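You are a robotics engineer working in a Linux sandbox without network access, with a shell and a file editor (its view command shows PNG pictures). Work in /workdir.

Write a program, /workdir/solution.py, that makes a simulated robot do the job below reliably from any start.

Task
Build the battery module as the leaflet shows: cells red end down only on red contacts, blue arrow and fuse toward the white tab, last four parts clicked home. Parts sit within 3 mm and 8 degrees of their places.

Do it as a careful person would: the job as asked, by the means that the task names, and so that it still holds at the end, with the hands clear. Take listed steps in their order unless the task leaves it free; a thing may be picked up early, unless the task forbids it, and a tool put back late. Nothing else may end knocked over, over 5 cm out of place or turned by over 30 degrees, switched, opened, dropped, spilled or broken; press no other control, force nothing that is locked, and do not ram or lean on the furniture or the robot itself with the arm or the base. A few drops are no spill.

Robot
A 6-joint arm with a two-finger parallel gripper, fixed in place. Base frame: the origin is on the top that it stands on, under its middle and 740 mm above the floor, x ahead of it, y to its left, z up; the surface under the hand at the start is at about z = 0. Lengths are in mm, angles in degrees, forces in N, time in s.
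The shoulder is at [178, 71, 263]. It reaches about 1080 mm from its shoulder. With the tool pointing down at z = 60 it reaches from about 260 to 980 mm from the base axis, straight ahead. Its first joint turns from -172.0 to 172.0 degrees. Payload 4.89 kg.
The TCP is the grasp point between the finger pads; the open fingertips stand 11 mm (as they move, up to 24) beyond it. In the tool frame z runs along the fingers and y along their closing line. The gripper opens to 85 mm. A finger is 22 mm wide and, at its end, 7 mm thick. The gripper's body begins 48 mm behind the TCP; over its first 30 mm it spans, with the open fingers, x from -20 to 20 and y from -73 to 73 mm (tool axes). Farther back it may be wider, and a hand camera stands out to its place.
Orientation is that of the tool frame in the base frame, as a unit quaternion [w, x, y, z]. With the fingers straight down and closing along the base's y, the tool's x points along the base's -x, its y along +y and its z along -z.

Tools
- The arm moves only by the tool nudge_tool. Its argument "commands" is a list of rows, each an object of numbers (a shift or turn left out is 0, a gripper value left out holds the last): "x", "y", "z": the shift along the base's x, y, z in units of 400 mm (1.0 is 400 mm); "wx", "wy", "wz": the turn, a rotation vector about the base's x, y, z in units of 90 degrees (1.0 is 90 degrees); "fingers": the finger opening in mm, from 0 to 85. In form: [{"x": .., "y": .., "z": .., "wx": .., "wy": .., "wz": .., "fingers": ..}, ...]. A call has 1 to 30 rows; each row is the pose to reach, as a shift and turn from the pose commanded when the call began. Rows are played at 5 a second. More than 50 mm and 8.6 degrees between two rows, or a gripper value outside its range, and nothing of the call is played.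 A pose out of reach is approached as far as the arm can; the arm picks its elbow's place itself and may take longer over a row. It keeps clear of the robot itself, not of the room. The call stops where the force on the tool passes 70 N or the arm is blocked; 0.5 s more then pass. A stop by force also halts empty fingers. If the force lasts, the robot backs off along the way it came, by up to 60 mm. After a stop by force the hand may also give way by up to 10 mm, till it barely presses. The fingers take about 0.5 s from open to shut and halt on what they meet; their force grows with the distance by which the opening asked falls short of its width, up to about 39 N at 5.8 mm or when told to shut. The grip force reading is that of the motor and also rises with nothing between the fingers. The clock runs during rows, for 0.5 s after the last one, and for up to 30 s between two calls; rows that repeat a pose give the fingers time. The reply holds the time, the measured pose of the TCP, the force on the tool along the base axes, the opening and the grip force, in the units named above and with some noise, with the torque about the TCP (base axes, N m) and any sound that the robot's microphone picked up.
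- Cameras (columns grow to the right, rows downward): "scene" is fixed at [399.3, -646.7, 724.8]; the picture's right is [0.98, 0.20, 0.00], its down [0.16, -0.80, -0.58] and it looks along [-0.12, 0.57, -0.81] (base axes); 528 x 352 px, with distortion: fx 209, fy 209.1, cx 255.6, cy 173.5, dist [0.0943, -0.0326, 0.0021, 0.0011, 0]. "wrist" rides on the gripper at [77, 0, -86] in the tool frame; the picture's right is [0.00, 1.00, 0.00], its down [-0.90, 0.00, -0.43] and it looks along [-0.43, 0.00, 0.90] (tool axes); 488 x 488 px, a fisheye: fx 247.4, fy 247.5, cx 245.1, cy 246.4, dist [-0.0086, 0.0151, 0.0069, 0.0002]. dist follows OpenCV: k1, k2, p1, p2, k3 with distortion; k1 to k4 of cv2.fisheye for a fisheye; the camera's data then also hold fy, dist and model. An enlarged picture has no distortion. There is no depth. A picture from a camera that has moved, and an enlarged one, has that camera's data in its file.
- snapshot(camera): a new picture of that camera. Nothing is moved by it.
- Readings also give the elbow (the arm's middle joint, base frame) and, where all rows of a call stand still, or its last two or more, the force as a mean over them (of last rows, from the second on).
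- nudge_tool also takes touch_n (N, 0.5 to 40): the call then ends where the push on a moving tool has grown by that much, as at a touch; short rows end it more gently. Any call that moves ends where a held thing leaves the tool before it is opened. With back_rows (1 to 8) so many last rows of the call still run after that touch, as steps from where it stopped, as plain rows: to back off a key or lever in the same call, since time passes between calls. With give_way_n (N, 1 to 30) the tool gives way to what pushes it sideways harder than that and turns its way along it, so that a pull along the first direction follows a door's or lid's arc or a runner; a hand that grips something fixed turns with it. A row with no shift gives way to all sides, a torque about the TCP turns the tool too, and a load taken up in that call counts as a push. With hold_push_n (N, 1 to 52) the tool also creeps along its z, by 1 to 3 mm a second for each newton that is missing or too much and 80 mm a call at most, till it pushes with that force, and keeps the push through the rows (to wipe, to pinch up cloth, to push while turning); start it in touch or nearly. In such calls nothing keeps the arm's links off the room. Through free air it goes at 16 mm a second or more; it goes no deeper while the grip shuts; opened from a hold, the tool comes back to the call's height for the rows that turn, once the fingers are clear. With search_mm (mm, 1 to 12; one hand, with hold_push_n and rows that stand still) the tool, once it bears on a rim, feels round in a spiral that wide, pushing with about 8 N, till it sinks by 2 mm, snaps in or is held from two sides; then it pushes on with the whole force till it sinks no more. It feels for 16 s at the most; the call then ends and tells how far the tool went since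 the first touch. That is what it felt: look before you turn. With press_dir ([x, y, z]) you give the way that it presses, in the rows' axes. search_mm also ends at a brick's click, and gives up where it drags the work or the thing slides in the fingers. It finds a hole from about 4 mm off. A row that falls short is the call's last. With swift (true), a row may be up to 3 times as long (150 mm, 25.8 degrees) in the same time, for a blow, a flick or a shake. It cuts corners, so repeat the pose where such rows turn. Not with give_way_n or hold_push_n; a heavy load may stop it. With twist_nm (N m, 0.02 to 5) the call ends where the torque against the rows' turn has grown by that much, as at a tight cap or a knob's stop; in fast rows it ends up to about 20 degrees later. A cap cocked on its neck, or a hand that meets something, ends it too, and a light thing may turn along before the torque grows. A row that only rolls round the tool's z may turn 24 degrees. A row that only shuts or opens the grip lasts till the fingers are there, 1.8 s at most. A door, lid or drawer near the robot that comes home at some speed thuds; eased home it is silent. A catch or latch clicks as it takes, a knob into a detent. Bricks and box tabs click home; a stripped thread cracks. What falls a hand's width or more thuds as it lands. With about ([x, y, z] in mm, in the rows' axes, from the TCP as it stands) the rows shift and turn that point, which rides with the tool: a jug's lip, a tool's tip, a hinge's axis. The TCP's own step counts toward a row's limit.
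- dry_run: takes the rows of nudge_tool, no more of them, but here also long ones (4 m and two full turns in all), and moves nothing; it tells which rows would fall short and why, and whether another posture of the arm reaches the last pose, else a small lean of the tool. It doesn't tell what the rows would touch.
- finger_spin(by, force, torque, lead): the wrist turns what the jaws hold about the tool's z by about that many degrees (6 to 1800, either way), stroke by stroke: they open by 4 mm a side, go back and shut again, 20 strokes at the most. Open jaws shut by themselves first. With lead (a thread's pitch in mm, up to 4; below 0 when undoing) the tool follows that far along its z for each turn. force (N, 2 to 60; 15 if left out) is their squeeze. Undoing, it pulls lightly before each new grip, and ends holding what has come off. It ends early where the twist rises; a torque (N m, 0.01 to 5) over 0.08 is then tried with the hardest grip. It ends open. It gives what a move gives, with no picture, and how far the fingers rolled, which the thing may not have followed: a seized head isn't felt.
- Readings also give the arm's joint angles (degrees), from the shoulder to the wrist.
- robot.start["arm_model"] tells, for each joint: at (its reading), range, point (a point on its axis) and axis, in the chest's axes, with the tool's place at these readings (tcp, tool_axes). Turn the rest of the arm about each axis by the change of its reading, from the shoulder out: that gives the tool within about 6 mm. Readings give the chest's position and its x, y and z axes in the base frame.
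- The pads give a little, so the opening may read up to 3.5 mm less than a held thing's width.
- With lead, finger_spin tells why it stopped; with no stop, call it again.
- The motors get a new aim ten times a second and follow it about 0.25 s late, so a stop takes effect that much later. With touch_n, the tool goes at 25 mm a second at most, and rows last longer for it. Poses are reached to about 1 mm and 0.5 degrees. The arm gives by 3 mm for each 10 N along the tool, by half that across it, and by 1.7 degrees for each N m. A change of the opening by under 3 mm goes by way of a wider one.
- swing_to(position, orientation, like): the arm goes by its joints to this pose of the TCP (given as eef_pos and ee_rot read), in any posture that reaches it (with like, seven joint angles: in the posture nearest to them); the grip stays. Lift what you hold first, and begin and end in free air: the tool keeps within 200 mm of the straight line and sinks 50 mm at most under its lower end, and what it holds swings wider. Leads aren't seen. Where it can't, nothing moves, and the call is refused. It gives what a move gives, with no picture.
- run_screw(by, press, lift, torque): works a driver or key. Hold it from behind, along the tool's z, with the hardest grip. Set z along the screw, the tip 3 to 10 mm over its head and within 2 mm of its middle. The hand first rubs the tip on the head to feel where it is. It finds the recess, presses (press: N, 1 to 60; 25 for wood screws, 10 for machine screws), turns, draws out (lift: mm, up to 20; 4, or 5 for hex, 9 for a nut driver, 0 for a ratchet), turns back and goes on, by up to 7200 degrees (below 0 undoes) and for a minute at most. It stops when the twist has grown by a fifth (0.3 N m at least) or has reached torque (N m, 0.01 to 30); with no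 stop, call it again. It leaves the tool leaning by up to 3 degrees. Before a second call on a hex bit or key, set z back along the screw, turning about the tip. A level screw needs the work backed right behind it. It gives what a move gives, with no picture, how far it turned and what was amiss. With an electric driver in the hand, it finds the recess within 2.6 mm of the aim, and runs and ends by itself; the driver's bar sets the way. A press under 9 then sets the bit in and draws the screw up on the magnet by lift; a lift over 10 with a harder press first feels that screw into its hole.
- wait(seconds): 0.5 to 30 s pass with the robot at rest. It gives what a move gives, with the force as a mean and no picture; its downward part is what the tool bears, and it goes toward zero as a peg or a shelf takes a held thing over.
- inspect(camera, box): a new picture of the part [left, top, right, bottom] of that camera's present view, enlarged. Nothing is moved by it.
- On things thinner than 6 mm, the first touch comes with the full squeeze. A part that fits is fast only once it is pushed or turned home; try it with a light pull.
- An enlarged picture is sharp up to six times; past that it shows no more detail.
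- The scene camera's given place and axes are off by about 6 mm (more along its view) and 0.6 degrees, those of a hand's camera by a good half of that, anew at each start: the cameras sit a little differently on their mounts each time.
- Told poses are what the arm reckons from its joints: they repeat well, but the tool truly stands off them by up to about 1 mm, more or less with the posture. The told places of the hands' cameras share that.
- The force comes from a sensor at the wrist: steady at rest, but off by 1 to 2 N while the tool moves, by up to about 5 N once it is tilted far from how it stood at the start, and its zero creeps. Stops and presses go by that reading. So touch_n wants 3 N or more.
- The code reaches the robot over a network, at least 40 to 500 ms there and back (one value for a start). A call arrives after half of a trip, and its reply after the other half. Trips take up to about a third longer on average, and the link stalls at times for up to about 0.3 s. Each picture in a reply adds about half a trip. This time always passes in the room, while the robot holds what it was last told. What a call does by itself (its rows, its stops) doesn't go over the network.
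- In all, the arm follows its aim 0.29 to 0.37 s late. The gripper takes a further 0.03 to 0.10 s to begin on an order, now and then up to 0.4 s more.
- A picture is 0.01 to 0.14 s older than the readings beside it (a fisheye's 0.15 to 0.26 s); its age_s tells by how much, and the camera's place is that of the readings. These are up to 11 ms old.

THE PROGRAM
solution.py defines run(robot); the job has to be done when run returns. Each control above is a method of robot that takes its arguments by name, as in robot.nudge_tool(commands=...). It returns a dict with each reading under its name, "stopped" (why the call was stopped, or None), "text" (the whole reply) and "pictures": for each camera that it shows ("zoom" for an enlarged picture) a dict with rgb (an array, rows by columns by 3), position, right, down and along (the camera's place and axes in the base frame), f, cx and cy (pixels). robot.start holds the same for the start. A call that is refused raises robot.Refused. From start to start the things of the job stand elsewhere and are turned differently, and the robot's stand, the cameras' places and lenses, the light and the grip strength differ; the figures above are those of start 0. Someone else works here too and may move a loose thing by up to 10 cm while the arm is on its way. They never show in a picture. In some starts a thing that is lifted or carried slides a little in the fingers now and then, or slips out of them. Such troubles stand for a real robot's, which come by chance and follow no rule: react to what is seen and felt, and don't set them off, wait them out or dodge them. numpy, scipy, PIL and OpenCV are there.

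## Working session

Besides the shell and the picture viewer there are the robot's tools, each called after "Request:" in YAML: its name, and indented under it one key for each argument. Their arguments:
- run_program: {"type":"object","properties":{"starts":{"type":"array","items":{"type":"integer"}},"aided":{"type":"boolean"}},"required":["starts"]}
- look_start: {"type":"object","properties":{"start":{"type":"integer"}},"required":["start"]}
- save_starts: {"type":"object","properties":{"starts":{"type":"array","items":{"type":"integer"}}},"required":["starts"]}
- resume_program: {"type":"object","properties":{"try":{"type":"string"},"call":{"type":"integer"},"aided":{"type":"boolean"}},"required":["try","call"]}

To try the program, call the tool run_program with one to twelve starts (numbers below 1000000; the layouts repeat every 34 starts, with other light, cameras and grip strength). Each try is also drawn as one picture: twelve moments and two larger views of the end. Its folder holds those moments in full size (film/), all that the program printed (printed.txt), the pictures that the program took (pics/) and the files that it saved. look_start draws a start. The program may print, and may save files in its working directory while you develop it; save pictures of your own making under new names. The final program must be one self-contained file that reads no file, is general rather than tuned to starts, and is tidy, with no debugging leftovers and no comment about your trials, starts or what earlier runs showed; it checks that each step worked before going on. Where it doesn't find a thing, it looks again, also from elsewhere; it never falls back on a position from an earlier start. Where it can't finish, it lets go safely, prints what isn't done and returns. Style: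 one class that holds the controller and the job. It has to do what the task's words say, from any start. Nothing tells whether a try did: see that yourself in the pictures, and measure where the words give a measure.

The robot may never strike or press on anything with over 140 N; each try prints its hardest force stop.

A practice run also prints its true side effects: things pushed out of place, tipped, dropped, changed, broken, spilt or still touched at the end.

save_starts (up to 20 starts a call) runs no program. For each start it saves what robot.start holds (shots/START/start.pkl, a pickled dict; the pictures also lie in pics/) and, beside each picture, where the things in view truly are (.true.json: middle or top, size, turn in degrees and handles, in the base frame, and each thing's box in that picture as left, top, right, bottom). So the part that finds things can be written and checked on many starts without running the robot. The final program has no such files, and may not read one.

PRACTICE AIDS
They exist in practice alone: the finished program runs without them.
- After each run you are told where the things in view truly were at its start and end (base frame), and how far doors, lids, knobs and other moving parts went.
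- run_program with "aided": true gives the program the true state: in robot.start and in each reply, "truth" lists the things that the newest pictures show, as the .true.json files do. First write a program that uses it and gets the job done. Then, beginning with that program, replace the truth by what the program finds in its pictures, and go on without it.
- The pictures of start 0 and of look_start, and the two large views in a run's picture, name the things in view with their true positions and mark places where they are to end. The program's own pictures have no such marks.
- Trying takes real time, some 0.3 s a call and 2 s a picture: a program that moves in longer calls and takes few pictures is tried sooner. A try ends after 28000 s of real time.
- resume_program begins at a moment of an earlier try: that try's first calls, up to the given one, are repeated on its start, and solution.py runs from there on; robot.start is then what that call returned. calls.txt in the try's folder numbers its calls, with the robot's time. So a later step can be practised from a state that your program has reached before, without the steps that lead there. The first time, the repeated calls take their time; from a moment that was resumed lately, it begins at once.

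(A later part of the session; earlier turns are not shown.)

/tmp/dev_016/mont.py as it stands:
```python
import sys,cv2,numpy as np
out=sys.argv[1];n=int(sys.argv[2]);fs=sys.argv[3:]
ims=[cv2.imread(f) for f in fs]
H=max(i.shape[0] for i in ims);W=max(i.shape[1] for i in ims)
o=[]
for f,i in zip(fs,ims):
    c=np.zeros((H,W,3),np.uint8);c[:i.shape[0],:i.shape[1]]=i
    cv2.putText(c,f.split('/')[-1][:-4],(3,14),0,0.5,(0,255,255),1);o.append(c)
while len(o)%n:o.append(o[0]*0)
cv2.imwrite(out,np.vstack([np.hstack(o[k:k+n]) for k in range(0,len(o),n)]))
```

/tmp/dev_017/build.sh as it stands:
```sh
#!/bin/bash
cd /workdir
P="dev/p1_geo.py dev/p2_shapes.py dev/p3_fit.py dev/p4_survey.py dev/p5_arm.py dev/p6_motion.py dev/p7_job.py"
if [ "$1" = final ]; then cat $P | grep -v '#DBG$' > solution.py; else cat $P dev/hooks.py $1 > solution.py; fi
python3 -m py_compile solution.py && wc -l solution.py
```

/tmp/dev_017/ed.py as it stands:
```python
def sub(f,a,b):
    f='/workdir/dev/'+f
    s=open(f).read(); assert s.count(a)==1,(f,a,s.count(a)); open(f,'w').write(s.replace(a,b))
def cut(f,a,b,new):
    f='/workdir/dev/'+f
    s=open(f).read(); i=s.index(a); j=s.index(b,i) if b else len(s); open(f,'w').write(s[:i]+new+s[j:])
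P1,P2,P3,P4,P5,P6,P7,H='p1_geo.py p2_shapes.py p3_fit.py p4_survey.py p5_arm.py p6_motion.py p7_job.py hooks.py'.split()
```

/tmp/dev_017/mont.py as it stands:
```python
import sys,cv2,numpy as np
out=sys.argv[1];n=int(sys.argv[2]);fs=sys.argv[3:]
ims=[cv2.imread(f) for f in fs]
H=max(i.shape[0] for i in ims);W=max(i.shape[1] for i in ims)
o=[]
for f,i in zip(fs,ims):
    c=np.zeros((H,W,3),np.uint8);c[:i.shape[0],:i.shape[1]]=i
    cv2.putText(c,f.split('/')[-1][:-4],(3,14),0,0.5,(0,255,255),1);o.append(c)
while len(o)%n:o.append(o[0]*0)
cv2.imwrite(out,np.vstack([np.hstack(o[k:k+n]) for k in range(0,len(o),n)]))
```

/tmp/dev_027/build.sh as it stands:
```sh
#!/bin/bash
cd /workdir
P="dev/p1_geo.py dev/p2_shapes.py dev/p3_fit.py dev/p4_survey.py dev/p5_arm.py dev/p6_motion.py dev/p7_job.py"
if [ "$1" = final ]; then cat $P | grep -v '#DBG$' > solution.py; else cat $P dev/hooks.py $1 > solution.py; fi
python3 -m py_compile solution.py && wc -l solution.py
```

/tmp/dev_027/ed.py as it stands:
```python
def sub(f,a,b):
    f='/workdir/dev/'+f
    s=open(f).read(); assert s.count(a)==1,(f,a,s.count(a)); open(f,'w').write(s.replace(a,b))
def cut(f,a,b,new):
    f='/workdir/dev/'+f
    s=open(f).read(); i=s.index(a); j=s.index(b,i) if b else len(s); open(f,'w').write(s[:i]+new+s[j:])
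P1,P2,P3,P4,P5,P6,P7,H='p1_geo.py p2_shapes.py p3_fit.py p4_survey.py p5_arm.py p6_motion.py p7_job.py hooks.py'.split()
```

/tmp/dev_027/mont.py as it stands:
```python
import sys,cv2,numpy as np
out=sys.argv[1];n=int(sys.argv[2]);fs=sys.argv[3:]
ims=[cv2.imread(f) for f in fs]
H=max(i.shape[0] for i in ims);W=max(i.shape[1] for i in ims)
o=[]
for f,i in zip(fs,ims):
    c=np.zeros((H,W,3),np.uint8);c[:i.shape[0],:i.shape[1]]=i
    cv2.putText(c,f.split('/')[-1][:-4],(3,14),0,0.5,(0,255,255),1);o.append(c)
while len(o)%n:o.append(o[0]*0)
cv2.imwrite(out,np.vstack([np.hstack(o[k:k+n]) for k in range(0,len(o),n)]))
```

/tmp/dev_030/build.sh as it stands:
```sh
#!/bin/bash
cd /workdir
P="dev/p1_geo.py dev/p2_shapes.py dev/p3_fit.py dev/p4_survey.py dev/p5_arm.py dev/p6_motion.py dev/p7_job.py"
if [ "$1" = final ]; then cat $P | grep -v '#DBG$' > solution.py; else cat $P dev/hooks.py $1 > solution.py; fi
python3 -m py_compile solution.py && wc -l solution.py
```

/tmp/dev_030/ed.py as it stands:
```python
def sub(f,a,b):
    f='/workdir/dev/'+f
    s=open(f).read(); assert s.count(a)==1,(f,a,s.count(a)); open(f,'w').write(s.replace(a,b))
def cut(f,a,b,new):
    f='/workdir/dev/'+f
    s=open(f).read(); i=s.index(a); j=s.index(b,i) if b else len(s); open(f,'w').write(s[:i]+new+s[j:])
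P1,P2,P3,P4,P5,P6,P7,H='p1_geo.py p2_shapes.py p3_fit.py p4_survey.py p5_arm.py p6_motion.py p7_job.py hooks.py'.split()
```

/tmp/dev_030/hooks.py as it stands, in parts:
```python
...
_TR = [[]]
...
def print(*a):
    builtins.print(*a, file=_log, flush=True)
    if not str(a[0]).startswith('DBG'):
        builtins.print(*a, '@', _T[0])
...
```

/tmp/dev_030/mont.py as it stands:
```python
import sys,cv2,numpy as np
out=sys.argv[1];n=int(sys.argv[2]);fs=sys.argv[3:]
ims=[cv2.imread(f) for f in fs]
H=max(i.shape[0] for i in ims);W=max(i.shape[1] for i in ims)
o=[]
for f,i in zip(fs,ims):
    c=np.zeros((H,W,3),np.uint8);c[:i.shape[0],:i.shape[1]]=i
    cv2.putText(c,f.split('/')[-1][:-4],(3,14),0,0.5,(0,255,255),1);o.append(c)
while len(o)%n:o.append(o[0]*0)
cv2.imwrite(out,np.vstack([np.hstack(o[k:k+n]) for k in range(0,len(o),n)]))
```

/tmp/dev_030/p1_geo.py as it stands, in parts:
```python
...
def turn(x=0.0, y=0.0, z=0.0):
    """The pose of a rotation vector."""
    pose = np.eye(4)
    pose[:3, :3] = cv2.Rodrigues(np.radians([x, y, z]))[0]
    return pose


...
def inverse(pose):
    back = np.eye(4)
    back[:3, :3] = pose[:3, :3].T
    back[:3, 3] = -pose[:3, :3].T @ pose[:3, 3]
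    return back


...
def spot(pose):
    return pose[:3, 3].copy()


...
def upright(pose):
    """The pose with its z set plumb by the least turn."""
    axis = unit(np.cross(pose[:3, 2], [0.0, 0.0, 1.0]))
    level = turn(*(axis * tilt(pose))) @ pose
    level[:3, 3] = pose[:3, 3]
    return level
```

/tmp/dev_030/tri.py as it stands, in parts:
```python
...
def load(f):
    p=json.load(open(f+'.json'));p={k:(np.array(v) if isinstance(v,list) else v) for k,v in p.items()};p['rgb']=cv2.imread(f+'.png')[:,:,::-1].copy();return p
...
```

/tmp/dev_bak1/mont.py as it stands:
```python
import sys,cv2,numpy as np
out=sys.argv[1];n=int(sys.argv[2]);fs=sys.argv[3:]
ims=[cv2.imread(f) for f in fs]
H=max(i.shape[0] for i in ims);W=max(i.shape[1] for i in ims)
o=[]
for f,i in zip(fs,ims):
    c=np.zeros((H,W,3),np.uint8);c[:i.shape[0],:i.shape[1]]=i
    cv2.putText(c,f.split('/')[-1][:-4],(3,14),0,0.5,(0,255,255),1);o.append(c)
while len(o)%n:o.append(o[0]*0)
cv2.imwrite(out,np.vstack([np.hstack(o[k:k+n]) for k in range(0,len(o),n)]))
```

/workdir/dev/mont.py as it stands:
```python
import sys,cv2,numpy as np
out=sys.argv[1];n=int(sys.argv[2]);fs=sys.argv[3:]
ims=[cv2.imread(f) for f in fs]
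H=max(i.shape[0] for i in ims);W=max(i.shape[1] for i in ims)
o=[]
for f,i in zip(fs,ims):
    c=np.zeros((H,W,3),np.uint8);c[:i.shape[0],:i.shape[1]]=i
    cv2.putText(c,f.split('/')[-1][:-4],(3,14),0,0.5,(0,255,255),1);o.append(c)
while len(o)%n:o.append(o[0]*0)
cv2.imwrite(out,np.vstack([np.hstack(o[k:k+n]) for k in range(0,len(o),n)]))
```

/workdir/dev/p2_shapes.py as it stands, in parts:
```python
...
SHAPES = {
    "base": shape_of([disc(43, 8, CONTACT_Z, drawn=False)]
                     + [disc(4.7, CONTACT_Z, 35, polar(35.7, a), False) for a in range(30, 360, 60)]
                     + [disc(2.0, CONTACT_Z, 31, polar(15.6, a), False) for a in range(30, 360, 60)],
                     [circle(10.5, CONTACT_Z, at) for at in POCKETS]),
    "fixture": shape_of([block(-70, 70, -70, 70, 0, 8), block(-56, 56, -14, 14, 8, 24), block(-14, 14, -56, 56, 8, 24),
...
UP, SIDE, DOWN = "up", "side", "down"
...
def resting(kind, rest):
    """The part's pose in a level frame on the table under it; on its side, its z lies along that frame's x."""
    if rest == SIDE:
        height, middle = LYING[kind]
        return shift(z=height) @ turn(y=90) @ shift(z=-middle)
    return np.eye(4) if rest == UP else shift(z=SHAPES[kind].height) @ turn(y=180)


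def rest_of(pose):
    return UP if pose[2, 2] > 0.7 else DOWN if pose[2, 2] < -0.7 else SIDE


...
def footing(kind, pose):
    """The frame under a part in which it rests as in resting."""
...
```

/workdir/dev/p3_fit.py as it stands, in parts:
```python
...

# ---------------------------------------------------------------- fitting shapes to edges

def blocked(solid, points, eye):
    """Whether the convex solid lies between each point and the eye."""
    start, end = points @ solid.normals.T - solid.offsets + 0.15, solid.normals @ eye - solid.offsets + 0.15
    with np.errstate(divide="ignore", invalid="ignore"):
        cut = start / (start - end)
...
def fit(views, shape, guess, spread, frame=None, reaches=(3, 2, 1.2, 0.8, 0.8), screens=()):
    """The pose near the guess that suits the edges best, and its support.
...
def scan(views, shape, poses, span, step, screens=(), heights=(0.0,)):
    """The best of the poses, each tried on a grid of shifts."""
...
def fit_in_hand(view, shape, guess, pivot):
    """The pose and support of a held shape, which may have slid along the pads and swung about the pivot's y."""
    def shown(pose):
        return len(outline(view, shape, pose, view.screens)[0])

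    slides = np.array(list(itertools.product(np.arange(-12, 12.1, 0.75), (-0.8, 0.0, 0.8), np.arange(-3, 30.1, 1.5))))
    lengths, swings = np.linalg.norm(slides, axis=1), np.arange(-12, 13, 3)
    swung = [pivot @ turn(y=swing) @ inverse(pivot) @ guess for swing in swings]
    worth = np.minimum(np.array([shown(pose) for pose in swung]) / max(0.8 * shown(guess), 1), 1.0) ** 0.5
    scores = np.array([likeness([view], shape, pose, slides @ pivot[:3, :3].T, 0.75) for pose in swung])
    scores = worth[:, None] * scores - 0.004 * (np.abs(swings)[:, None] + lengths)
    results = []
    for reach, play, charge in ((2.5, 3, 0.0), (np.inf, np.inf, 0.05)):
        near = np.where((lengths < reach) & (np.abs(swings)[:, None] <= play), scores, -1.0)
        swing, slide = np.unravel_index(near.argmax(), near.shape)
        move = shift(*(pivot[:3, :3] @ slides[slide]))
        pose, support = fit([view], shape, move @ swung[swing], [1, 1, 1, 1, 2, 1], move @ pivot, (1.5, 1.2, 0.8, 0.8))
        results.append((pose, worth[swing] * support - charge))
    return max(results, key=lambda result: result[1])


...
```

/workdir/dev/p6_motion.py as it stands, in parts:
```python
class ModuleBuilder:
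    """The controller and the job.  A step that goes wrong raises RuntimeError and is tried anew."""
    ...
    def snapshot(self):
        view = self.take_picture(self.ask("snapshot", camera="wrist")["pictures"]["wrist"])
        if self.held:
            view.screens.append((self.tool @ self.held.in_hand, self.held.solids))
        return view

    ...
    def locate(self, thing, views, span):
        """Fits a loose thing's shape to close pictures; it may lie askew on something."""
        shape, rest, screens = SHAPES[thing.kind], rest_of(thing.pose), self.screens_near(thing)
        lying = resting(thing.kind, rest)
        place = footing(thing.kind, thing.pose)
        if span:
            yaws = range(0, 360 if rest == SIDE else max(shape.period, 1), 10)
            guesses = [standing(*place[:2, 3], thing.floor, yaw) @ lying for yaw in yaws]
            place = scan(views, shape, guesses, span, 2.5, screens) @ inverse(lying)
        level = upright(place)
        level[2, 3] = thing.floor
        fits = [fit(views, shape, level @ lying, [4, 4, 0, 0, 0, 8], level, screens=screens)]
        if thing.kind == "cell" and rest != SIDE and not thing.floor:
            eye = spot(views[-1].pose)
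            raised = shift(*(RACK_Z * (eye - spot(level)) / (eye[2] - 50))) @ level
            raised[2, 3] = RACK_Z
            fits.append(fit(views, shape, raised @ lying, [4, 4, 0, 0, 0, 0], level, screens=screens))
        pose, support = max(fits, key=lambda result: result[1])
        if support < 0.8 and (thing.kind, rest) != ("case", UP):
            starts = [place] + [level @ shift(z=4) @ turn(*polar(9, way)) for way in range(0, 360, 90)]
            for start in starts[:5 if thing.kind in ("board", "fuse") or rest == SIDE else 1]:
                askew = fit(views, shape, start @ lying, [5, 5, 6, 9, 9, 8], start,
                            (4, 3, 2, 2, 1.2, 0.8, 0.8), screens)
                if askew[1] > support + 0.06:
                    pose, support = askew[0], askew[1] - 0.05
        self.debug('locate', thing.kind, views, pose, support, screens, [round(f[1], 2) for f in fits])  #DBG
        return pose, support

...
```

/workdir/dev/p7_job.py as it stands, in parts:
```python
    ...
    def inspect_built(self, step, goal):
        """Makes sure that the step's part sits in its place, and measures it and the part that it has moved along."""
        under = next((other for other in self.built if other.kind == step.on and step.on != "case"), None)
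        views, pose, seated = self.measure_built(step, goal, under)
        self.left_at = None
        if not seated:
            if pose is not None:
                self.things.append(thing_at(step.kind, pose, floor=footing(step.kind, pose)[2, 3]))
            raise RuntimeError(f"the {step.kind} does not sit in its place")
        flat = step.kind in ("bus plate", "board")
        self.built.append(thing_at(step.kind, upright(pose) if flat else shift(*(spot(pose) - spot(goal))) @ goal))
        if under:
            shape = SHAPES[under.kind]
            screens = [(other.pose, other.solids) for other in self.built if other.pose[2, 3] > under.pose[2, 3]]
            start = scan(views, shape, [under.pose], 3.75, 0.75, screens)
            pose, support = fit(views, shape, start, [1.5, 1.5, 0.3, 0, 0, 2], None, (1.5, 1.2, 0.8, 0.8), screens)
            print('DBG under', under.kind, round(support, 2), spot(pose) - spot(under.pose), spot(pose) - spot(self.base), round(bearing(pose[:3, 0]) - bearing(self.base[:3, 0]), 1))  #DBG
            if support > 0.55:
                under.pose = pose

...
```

```bash
cd /workdir && for s in 213 223; do echo == $s; grep -n -B4 -A4 "Trouble" runs/032_start$s/log.txt | grep -v creep | cut -c1-190 | head -50; done; for s in runs/032_start*; do echo "$s: $(grep -c 'heard: snap' $s/log.txt) snaps, $(grep -c 'pop' $s/log.txt) pops, $(grep -c 'heard: thud [0-9]' $s/log.txt) thuds, $(grep -c 'DBG felt' $s/log.txt) felt"; done
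```

```text
== 213
30-DBG grip cell lean 0 room 3.0 suits False open 40
31-DBG 14 t133 locate cell 0.89 [ 550.2 -260.8   16.5] tilt 81.0 [0.33] | true-est [-0.2 -1.2  0.5] tilt 82 yaw 84.0
32-DBG squeeze gap 25.5 F [0.  0.1 0.4] off [ 0.2 -0.4  0.5]
33-DBG reply 147.1 [ 622.3 -153.2  125.4] [-0.3 -0.1 -0.5] 0.0 ['stopped in row 7: the held thing left the tool; the commanded pose is now the measured one']
34:Trouble: the cell has left the fingers.
35-DBG stock [] missing {}
36-DBG STEP 3 cell t 158.8
37-DBG 15 t166 locate cell 0.87 [ 552.8 -265.8   16.9] tilt 81.8 [0.48] | true-est [ 0.2 -2.2  0.1] tilt 83 yaw 118.0
38-DBG grip cell lean 0 room 3.0 suits False open 40
--
53-DBG grip cell lean 0 room 3.0 suits False open 40
54-DBG 24 t247 locate cell 0.84 [ 799.5 -130.3   13. ] tilt 90.0 [0.84] | true-est [ 0.5 -0.7  0. ] tilt 90 yaw 167.0
55-DBG squeeze gap 26.0 F [-0.4 -0.1  1. ] off [ 0.1  0.3 -0.2]
56-DBG reply 259.8 [643.8 -62.3 121.7] [ 0.3 -0.2  0.3] 0.0 ['stopped in row 8: the held thing left the tool; the commanded pose is now the measured one']
57:Trouble: the cell has left the fingers.
58-DBG stock [] missing {}
59-DBG STEP 4 cell t 272.9
60-DBG 25 t282 locate cell 0.97 [ 796.7 -131.1   13. ] tilt 90.0 [0.97] | true-est [ 0.3 -0.9  0. ] tilt 90 yaw 168.0
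61-DBG grip cell lean 0 room 3.0 suits False open 40
--
86-DBG 39 t423 locate cell 0.94 [597.1 -46.5  32.4] tilt 180.0 [0.94, 0.65] | true-est [-0.1 -1.5  0.6] tilt 180 yaw -168.0
87-DBG squeeze gap 26.0 F [0.  0.2 0. ] off [0.1 0.5 0.4]
88-DBG heard: thud 0 nudge_tool
89-DBG reply 434.0 [ 484.3 -258.6  175.2] [-0.3  0.1  0.3] 0.0 ['heard: thud', 'stopped in row 11: the held thing left the tool; the commanded pose is now the measured one']
90:Trouble: the cell has left the fingers.
91-DBG stock [] missing {}
92-DBG STEP 5 cell t 444.5
93-DBG 40 t451 built cell 0.24 [ 473.7 -272.3   49. ] tilt 178.7 [-0.1 -0.8  0.6] [ 0.2 -1.2 -0. ] | true-est [-1.7 26.3 -1. ] tilt 0 yaw -169.0
94-DBG 41 t457 built cell 0.25 [ 473.6 -272.7   48.4] tilt 178.9 [-0.2 -1.  -0. ] [-0.1 -1.1 -0. ] | true-est [-1.6 26.7 -0.4] tilt 0 yaw -169.0
95:Trouble: the cell does not sit in its place.
96-DBG stock [] missing {}
97-DBG STEP 5 cell t 471.1
98-DBG 42 t480 locate cell 0.92 [ 661.1 -109.    13. ] tilt 90.0 [0.92] | true-est [-0.1 -2.   0. ] tilt 90 yaw 104.0
99-DBG grip cell lean 0 room 3.0 suits False open 40
--
229-DBG grip lid lean 0 room 1.23 suits True open 19.6
230-DBG 85 t883 locate lid 0.75 [ 128.1 -351.1    7. ] tilt 0.0 [0.75] | true-est [-0.1 -1.9  0. ] tilt 0 yaw 74.0
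231-DBG squeeze gap 5.9 F [0.2 0.4 0. ] off [ 0.  -0.4 -0.6]
232-DBG reply 891.5 [ 128.3 -351.2   48. ] [-0.1  0.2 -0.1] 0.0 ['stopped in row 5: the held thing left the tool; the commanded pose is now the measured one']
233:Trouble: the lid has left the fingers.
234-DBG stock [] missing {}
235-DBG STEP 13 lid t 901.6
236-DBG 86 t908 locate lid 0.79 [ 129.1 -351.3    7. ] tilt 0.0 [0.79] | true-est [-0.1 -1.7  0. ] tilt 0 yaw 75.0
237-DBG grip lid lean 0 room 1.25 suits True open 19.6
== 223
22-DBG grip cell lean 0 room 3.0 suits True open 40
23-DBG 10 t106 locate cell 0.80 [ 789.5 -221.5   37. ] tilt 0.5 [0.58, 0.77] | true-est [-0.5 -0.5  2. ] tilt 0 yaw 122.0
24-DBG squeeze gap 26.0 F [-0.9 -0.6  0.9] off [ 0.1 -0.4  0.6]
25-DBG reply 116.1 [ 679.4 -271.3  162. ] [-0.4 -0.5  0.8] 0.0 ['stopped in row 8: the held thing left the tool; the commanded pose is now the measured one']
26:Trouble: the cell has left the fingers.
27-DBG stock [] missing {}
28-DBG STEP 2 cell t 129.0
29-DBG 11 t137 locate cell 0.89 [ 833.4 -178.    38.4] tilt 0.0 [0.68, 0.89] | true-est [-0.4 -1.   0.6] tilt 0 yaw -169.0
30-DBG grip cell lean 0 room 3.0 suits True open 40
runs/032_start212: 4 snaps, 0 pops, 0 thuds, 14 felt
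runs/032_start213: 4 snaps, 0 pops, 1 thuds, 14 felt
runs/032_start214: 4 snaps, 0 pops, 0 thuds, 14 felt
runs/032_start215: 4 snaps, 0 pops, 0 thuds, 15 felt
runs/032_start216: 4 snaps, 0 pops, 0 thuds, 14 felt
runs/032_start217: 4 snaps, 0 pops, 0 thuds, 14 felt
runs/032_start218: 4 snaps, 0 pops, 0 thuds, 14 felt
runs/032_start219: 4 snaps, 0 pops, 0 thuds, 14 felt
runs/032_start220: 4 snaps, 0 pops, 0 thuds, 14 felt
runs/032_start221: 4 snaps, 0 pops, 0 thuds, 14 felt
runs/032_start222: 4 snaps, 0 pops, 0 thuds, 14 felt
runs/032_start223: 4 snaps, 0 pops, 0 thuds, 14 felt
```

```bash
cd /workdir && python3 dev/mont.py /tmp/m.png 3 runs/032_start212/d075.jpg runs/032_start212/d076.jpg runs/032_start212/d077.jpg && echo ok
```

```text
ok
```

View /tmp/m.png

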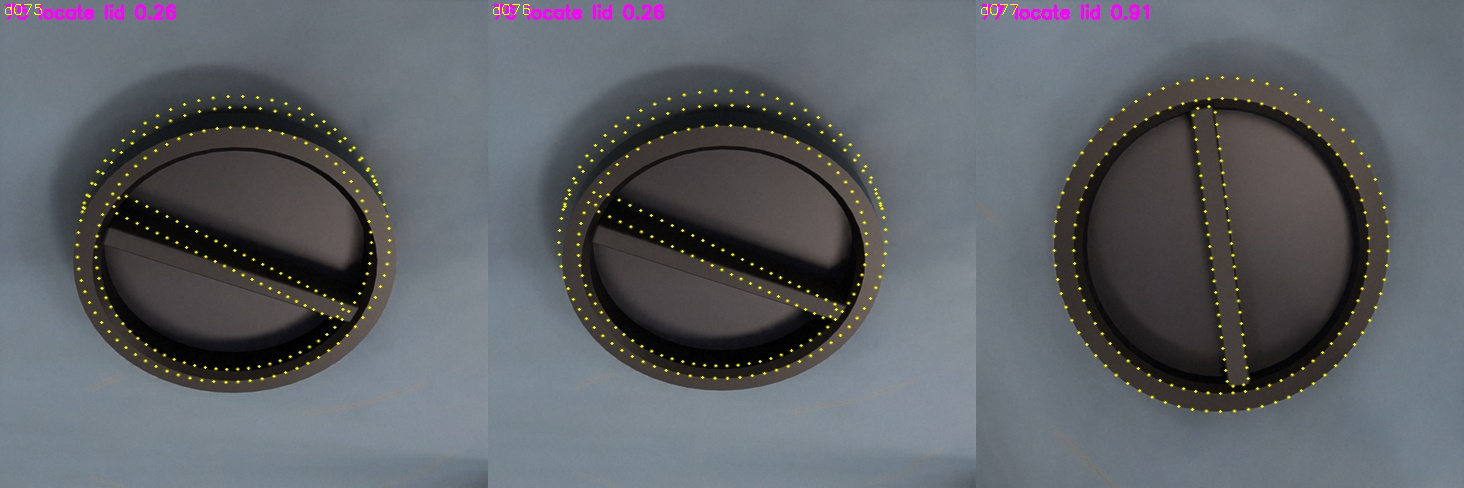

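```bash
cd /workdir && cat > dev/t_lid.py <<'E'
exec(open('/workdir/dev/env.py').read())
import sys
for f in sorted(glob.glob('/workdir/runs/032_start*/d*.pkl')):
    d=pickle.load(open(f,'rb'))
    if d['what']!='locate': continue
    views=[Record(**v,slopes={},classes={}) for v in d['views']]
    if len(views)>1: continue
    kind,shape,screens=d['kind'],SHAPES[d['kind']],d['screens']
    rest=rest_of(d['pose']); lying=resting(kind,rest)
    level=upright(footing(kind,d['pose'])); level[2,3]=0
    p0,s0=fit(views, shape, level @ lying, [4, 4, 0, 0, 0, 8], level, screens=screens)
    t=time.time()
    g=[level@turn(z=a)@lying for a in ((0,) if shape.period==0 and rest!=SIDE else (-10,-5,0,5,10))]
    st=scan(views,shape,g,9,1.0,screens)
    p1,s1=fit(views, shape, st, [4, 4, 0, 0, 0, 8], st@inverse(lying), (1.5,1.2,0.8,0.8), screens=screens)
    print(f[-12:-4],kind,rest,round(s0,2),round(s1,2),spot(p1)-spot(p0),round(time.time()-t,1))
E
python3 dev/t_lid.py
```

```text
212/d070 case up 0.04 0.03 [-8.89  9.36  0.  ] 0.0
212/d075 lid up 0.69 0.84 [-0.01 -0.    0.  ] 0.1
212/d076 lid up 0.27 0.85 [ 5.07 -0.17  0.  ] 0.1
213/d080 case up 0.6 0.59 [-0.02  0.03  0.  ] 0.0
214/d064 case up 0.57 0.55 [-0.02  0.01  0.  ] 0.0
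215/d065 case up 0.54 0.58 [ 0.04 -0.02  0.  ] 0.0
216/d067 case up 0.6 0.59 [0.   0.01 0.  ] 0.0
217/d064 case up 0.53 0.54 [-0.    0.02  0.  ] 0.0
218/d074 case up 0.57 0.58 [ 0.02 -0.    0.  ] 0.0
221/d070 case up 0.55 0.57 [-0.02  0.02  0.  ] 0.0
223/d070 case up 0.57 0.57 [-0. -0.  0.] 0.0
```

```bash
cd /workdir && cat > /tmp/e5.py <<'EOF'
exec(open('/workdir/dev/ed.py').read())
sub(P6, '''        pose, support = max(fits, key=lambda result: result[1])
        if support < 0.8 and''', '''        if max(support for _, support in fits) < 0.5:
            start = scan(views, shape, [level @ turn(z=yaw) @ lying for yaw in range(-10, 11, 5)], 9, 1.0, screens)
            fits.append(fit(views, shape, start, [4, 4, 0, 0, 0, 8], None, FINE, screens))
        pose, support = max(fits, key=lambda result: result[1])
        if support < 0.8 and''')
sub(P3, '''# ---------------------------------------------------------------- fitting shapes to edges

''', '''# ---------------------------------------------------------------- fitting shapes to edges

FINE = (1.5, 1.2, 0.8, 0.8)  # how far a fit from a close guess looks for edges, round by round


''')
sub(P3, '''move @ pivot, (1.5, 1.2, 0.8, 0.8))''', '''move @ pivot, FINE)''')
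sub(P7, '''None, (1.5, 1.2, 0.8, 0.8), screens)''', '''None, FINE, screens)''')
EOF
python3 /tmp/e5.py && dev/build.sh && grep -n "felt" runs/032_start215/log.txt | cut -c1-120; grep -n -B6 -A3 "DBG felt" runs/032_start215/log.txt | grep -v creep | sed -n 1,200p | grep -n "in hand\|felt" | tail -22 | cut -c1-200
```

```text
1899 solution.py
10:DBG felt [ 0.2 -0.3 -1. ] [-0.2 -0.1  3.8] False
18:DBG felt [ 0.4 -0.1 -1. ] [-0.7  0.   4.9] False
26:DBG felt [ 0.1 -0.6 -1.2] [-0.7  0.1  3.8] False
43:DBG felt [ 0.8 -0.6 13.4] [-0.2 -0.8 -0.2] False
60:DBG felt [-0.2  0.3 14.7] [ 0.1 -0.8  0.2] False
77:DBG felt [-0.6 -0.3 13.4] [-0.1 -0.4 -0.1] False
85:DBG felt [-0.  -0.3 12.8] [-0.1 -0.9  0.5] False
93:DBG felt [ 0.6 -0.1  0.2] [ 0.1 -0.6  1.2] True
101:DBG felt [ 0.8 -0.1  0.6] [ 0.  -0.5  2.3] True
110:DBG felt [-0.3  0.3  0.6] [ 0.2 -0.3  2.1] True
119:DBG felt [ 0.4 -0.2  6.3] [ 0.2 -0.1  1.5] False
121:DBG felt [-0.2 -0.3  4.7] [-0.4 -0.7  1.3] False
154:DBG felt [ 0.3 -0.   7.3] [-0.6 -0.6  1.8] False
173:DBG felt [ 0.4 -0.2  4.4] [-0.6 -0.8  1. ] False
193:DBG felt [ 0.9 -0.   4.7] [ 0.2 -0.4  1.2] False
45:60:DBG felt [-0.2  0.3 14.7] [ 0.1 -0.8  0.2] False
50:71-DBG 35 t366 in hand cell 0.91 [ 461.4 -328.7   58.4] tilt 179.5 [-0.6  1.1 -0.3] [0.4 0.2 0.5] | true-est [-0.4 -1.3 -0.4] tilt 180 yaw -78.0
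55:76-DBG 38 t392 in hand cell 0.89 [ 574.  -222.5  130.8] tilt 178.8 [-0.4  0.9 -0.3] [0.8 0.3 0. ] | true-est [-1.  -0.5  0.2] tilt 179 yaw -61.0
56:77:DBG felt [-0.6 -0.3 13.4] [-0.1 -0.4 -0.1] False
63:84-DBG 42 t422 in hand cell 0.89 [ 550.6 -207.2  130.2] tilt 0.3 [0.3 1.2 0.4] [ 0.3 -0.   0. ] | true-est [-0.6 -0.8  0.8] tilt 0 yaw 101.0
64:85:DBG felt [-0.  -0.3 12.8] [-0.1 -0.9  0.5] False
71:92-DBG 46 t455 in hand bus plate 0.75 [ 549.9 -209.   123.4] tilt 0.2 [ 0.6 -0.6 -0.1] [-0.   0.5 -0.2] | true-est [ 0.1 -1.   1.6] tilt 0 yaw -180.0
72:93:DBG felt [ 0.6 -0.1  0.2] [ 0.1 -0.6  1.2] True
79:100-DBG 50 t482 in hand sleeve 0.60 [ 551.7 -207.8  156.2] tilt 1.0 [ 0.4 -0.5 -0. ] [-0.2  0.8 -0. ] | true-est [-0.7 -0.2  0.8] tilt 0 yaw -40.0
80:101:DBG felt [ 0.8 -0.1  0.6] [ 0.  -0.5  2.3] True
88:109-DBG 54 t511 in hand board 0.72 [ 551.2 -208.2  152.7] tilt 0.2 [ 0.1 -0.4  0.2] [ 0.3  0.1 -0.1] | true-est [-0.2  0.2  0.3] tilt 0 yaw -179.0
89:110:DBG felt [-0.3  0.3  0.6] [ 0.2 -0.3  2.1] True
97:118-DBG 58 t541 in hand cap 0.82 [ 551.4 -211.   150.8] tilt 0.6 [-0.8  0.9  1.2] [ 0.  -0.7  0. ] | true-est [-0.4 -1.   1.2] tilt 0 yaw 137.0
98:119:DBG felt [ 0.4 -0.2  6.3] [ 0.2 -0.1  1.5] False
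99:120-DBG 59 t546 in hand cap 0.85 [ 551.8 -211.   140.2] tilt 0.4 [-0.   1.  -0.2] [ 0.1 -0.2 -0. ] | true-est [-0.8 -1.   1.8] tilt 1 yaw 137.0
100:121:DBG felt [-0.2 -0.3  4.7] [-0.4 -0.7  1.3] False
102:154:DBG felt [ 0.3 -0.   7.3] [-0.6 -0.6  1.8] False
109:172-DBG 67 t634 in hand case 0.41 [ 551.1 -208.4  237.2] tilt 0.4 [ 1.   1.2 -0.2] [-0.1  0.2 -0. ] | true-est [-0.1 -0.6 -0.2] tilt 0 yaw 80.0
110:173:DBG felt [ 0.4 -0.2  4.4] [-0.6 -0.8  1. ] False
112:187-DBG 71 t682 in hand lid 0.56 [ 281.1 -389.8   51.9] tilt 0.3 [-0.1 -0.8  0.1] [ 0.4  0.3 -0.1] | true-est [-0.1 -1.2  0.1] tilt 0 yaw 0.0
117:192-DBG 74 t710 in hand lid 0.86 [ 551.4 -209.2  186.3] tilt 0.2 [0.3 0.9 0.5] [ 0.1  0.1 -0.2] | true-est [-0.4 -0.8  0.7] tilt 0 yaw 90.0
118:193:DBG felt [ 0.9 -0.   4.7] [ 0.2 -0.4  1.2] False
```

```bash
cd /workdir && cat >> dev/hooks.py <<'E'
_ib = ModuleBuilder.inspect_built
def _ibt(self, step, goal):
    _ib(self, step, goal)
    if len(self.built) in (7, 12, 13, 14):
        seen = list(_TR[0])
        if len(self.built) == 13:
            seen += self.robot.snapshot(camera='wrist').get('truth') or []
        print('DBG TRUTH', len(self.built), [(t['name'], t['centre'], t['yaw'], t['tilt']) for t in seen if np.linalg.norm(np.array(t['centre'][:2]) - self.base[:2, 3]) < 50])
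ModuleBuilder.inspect_built = _ibt
E
dev/build.sh
```

```text
1908 solution.py
```

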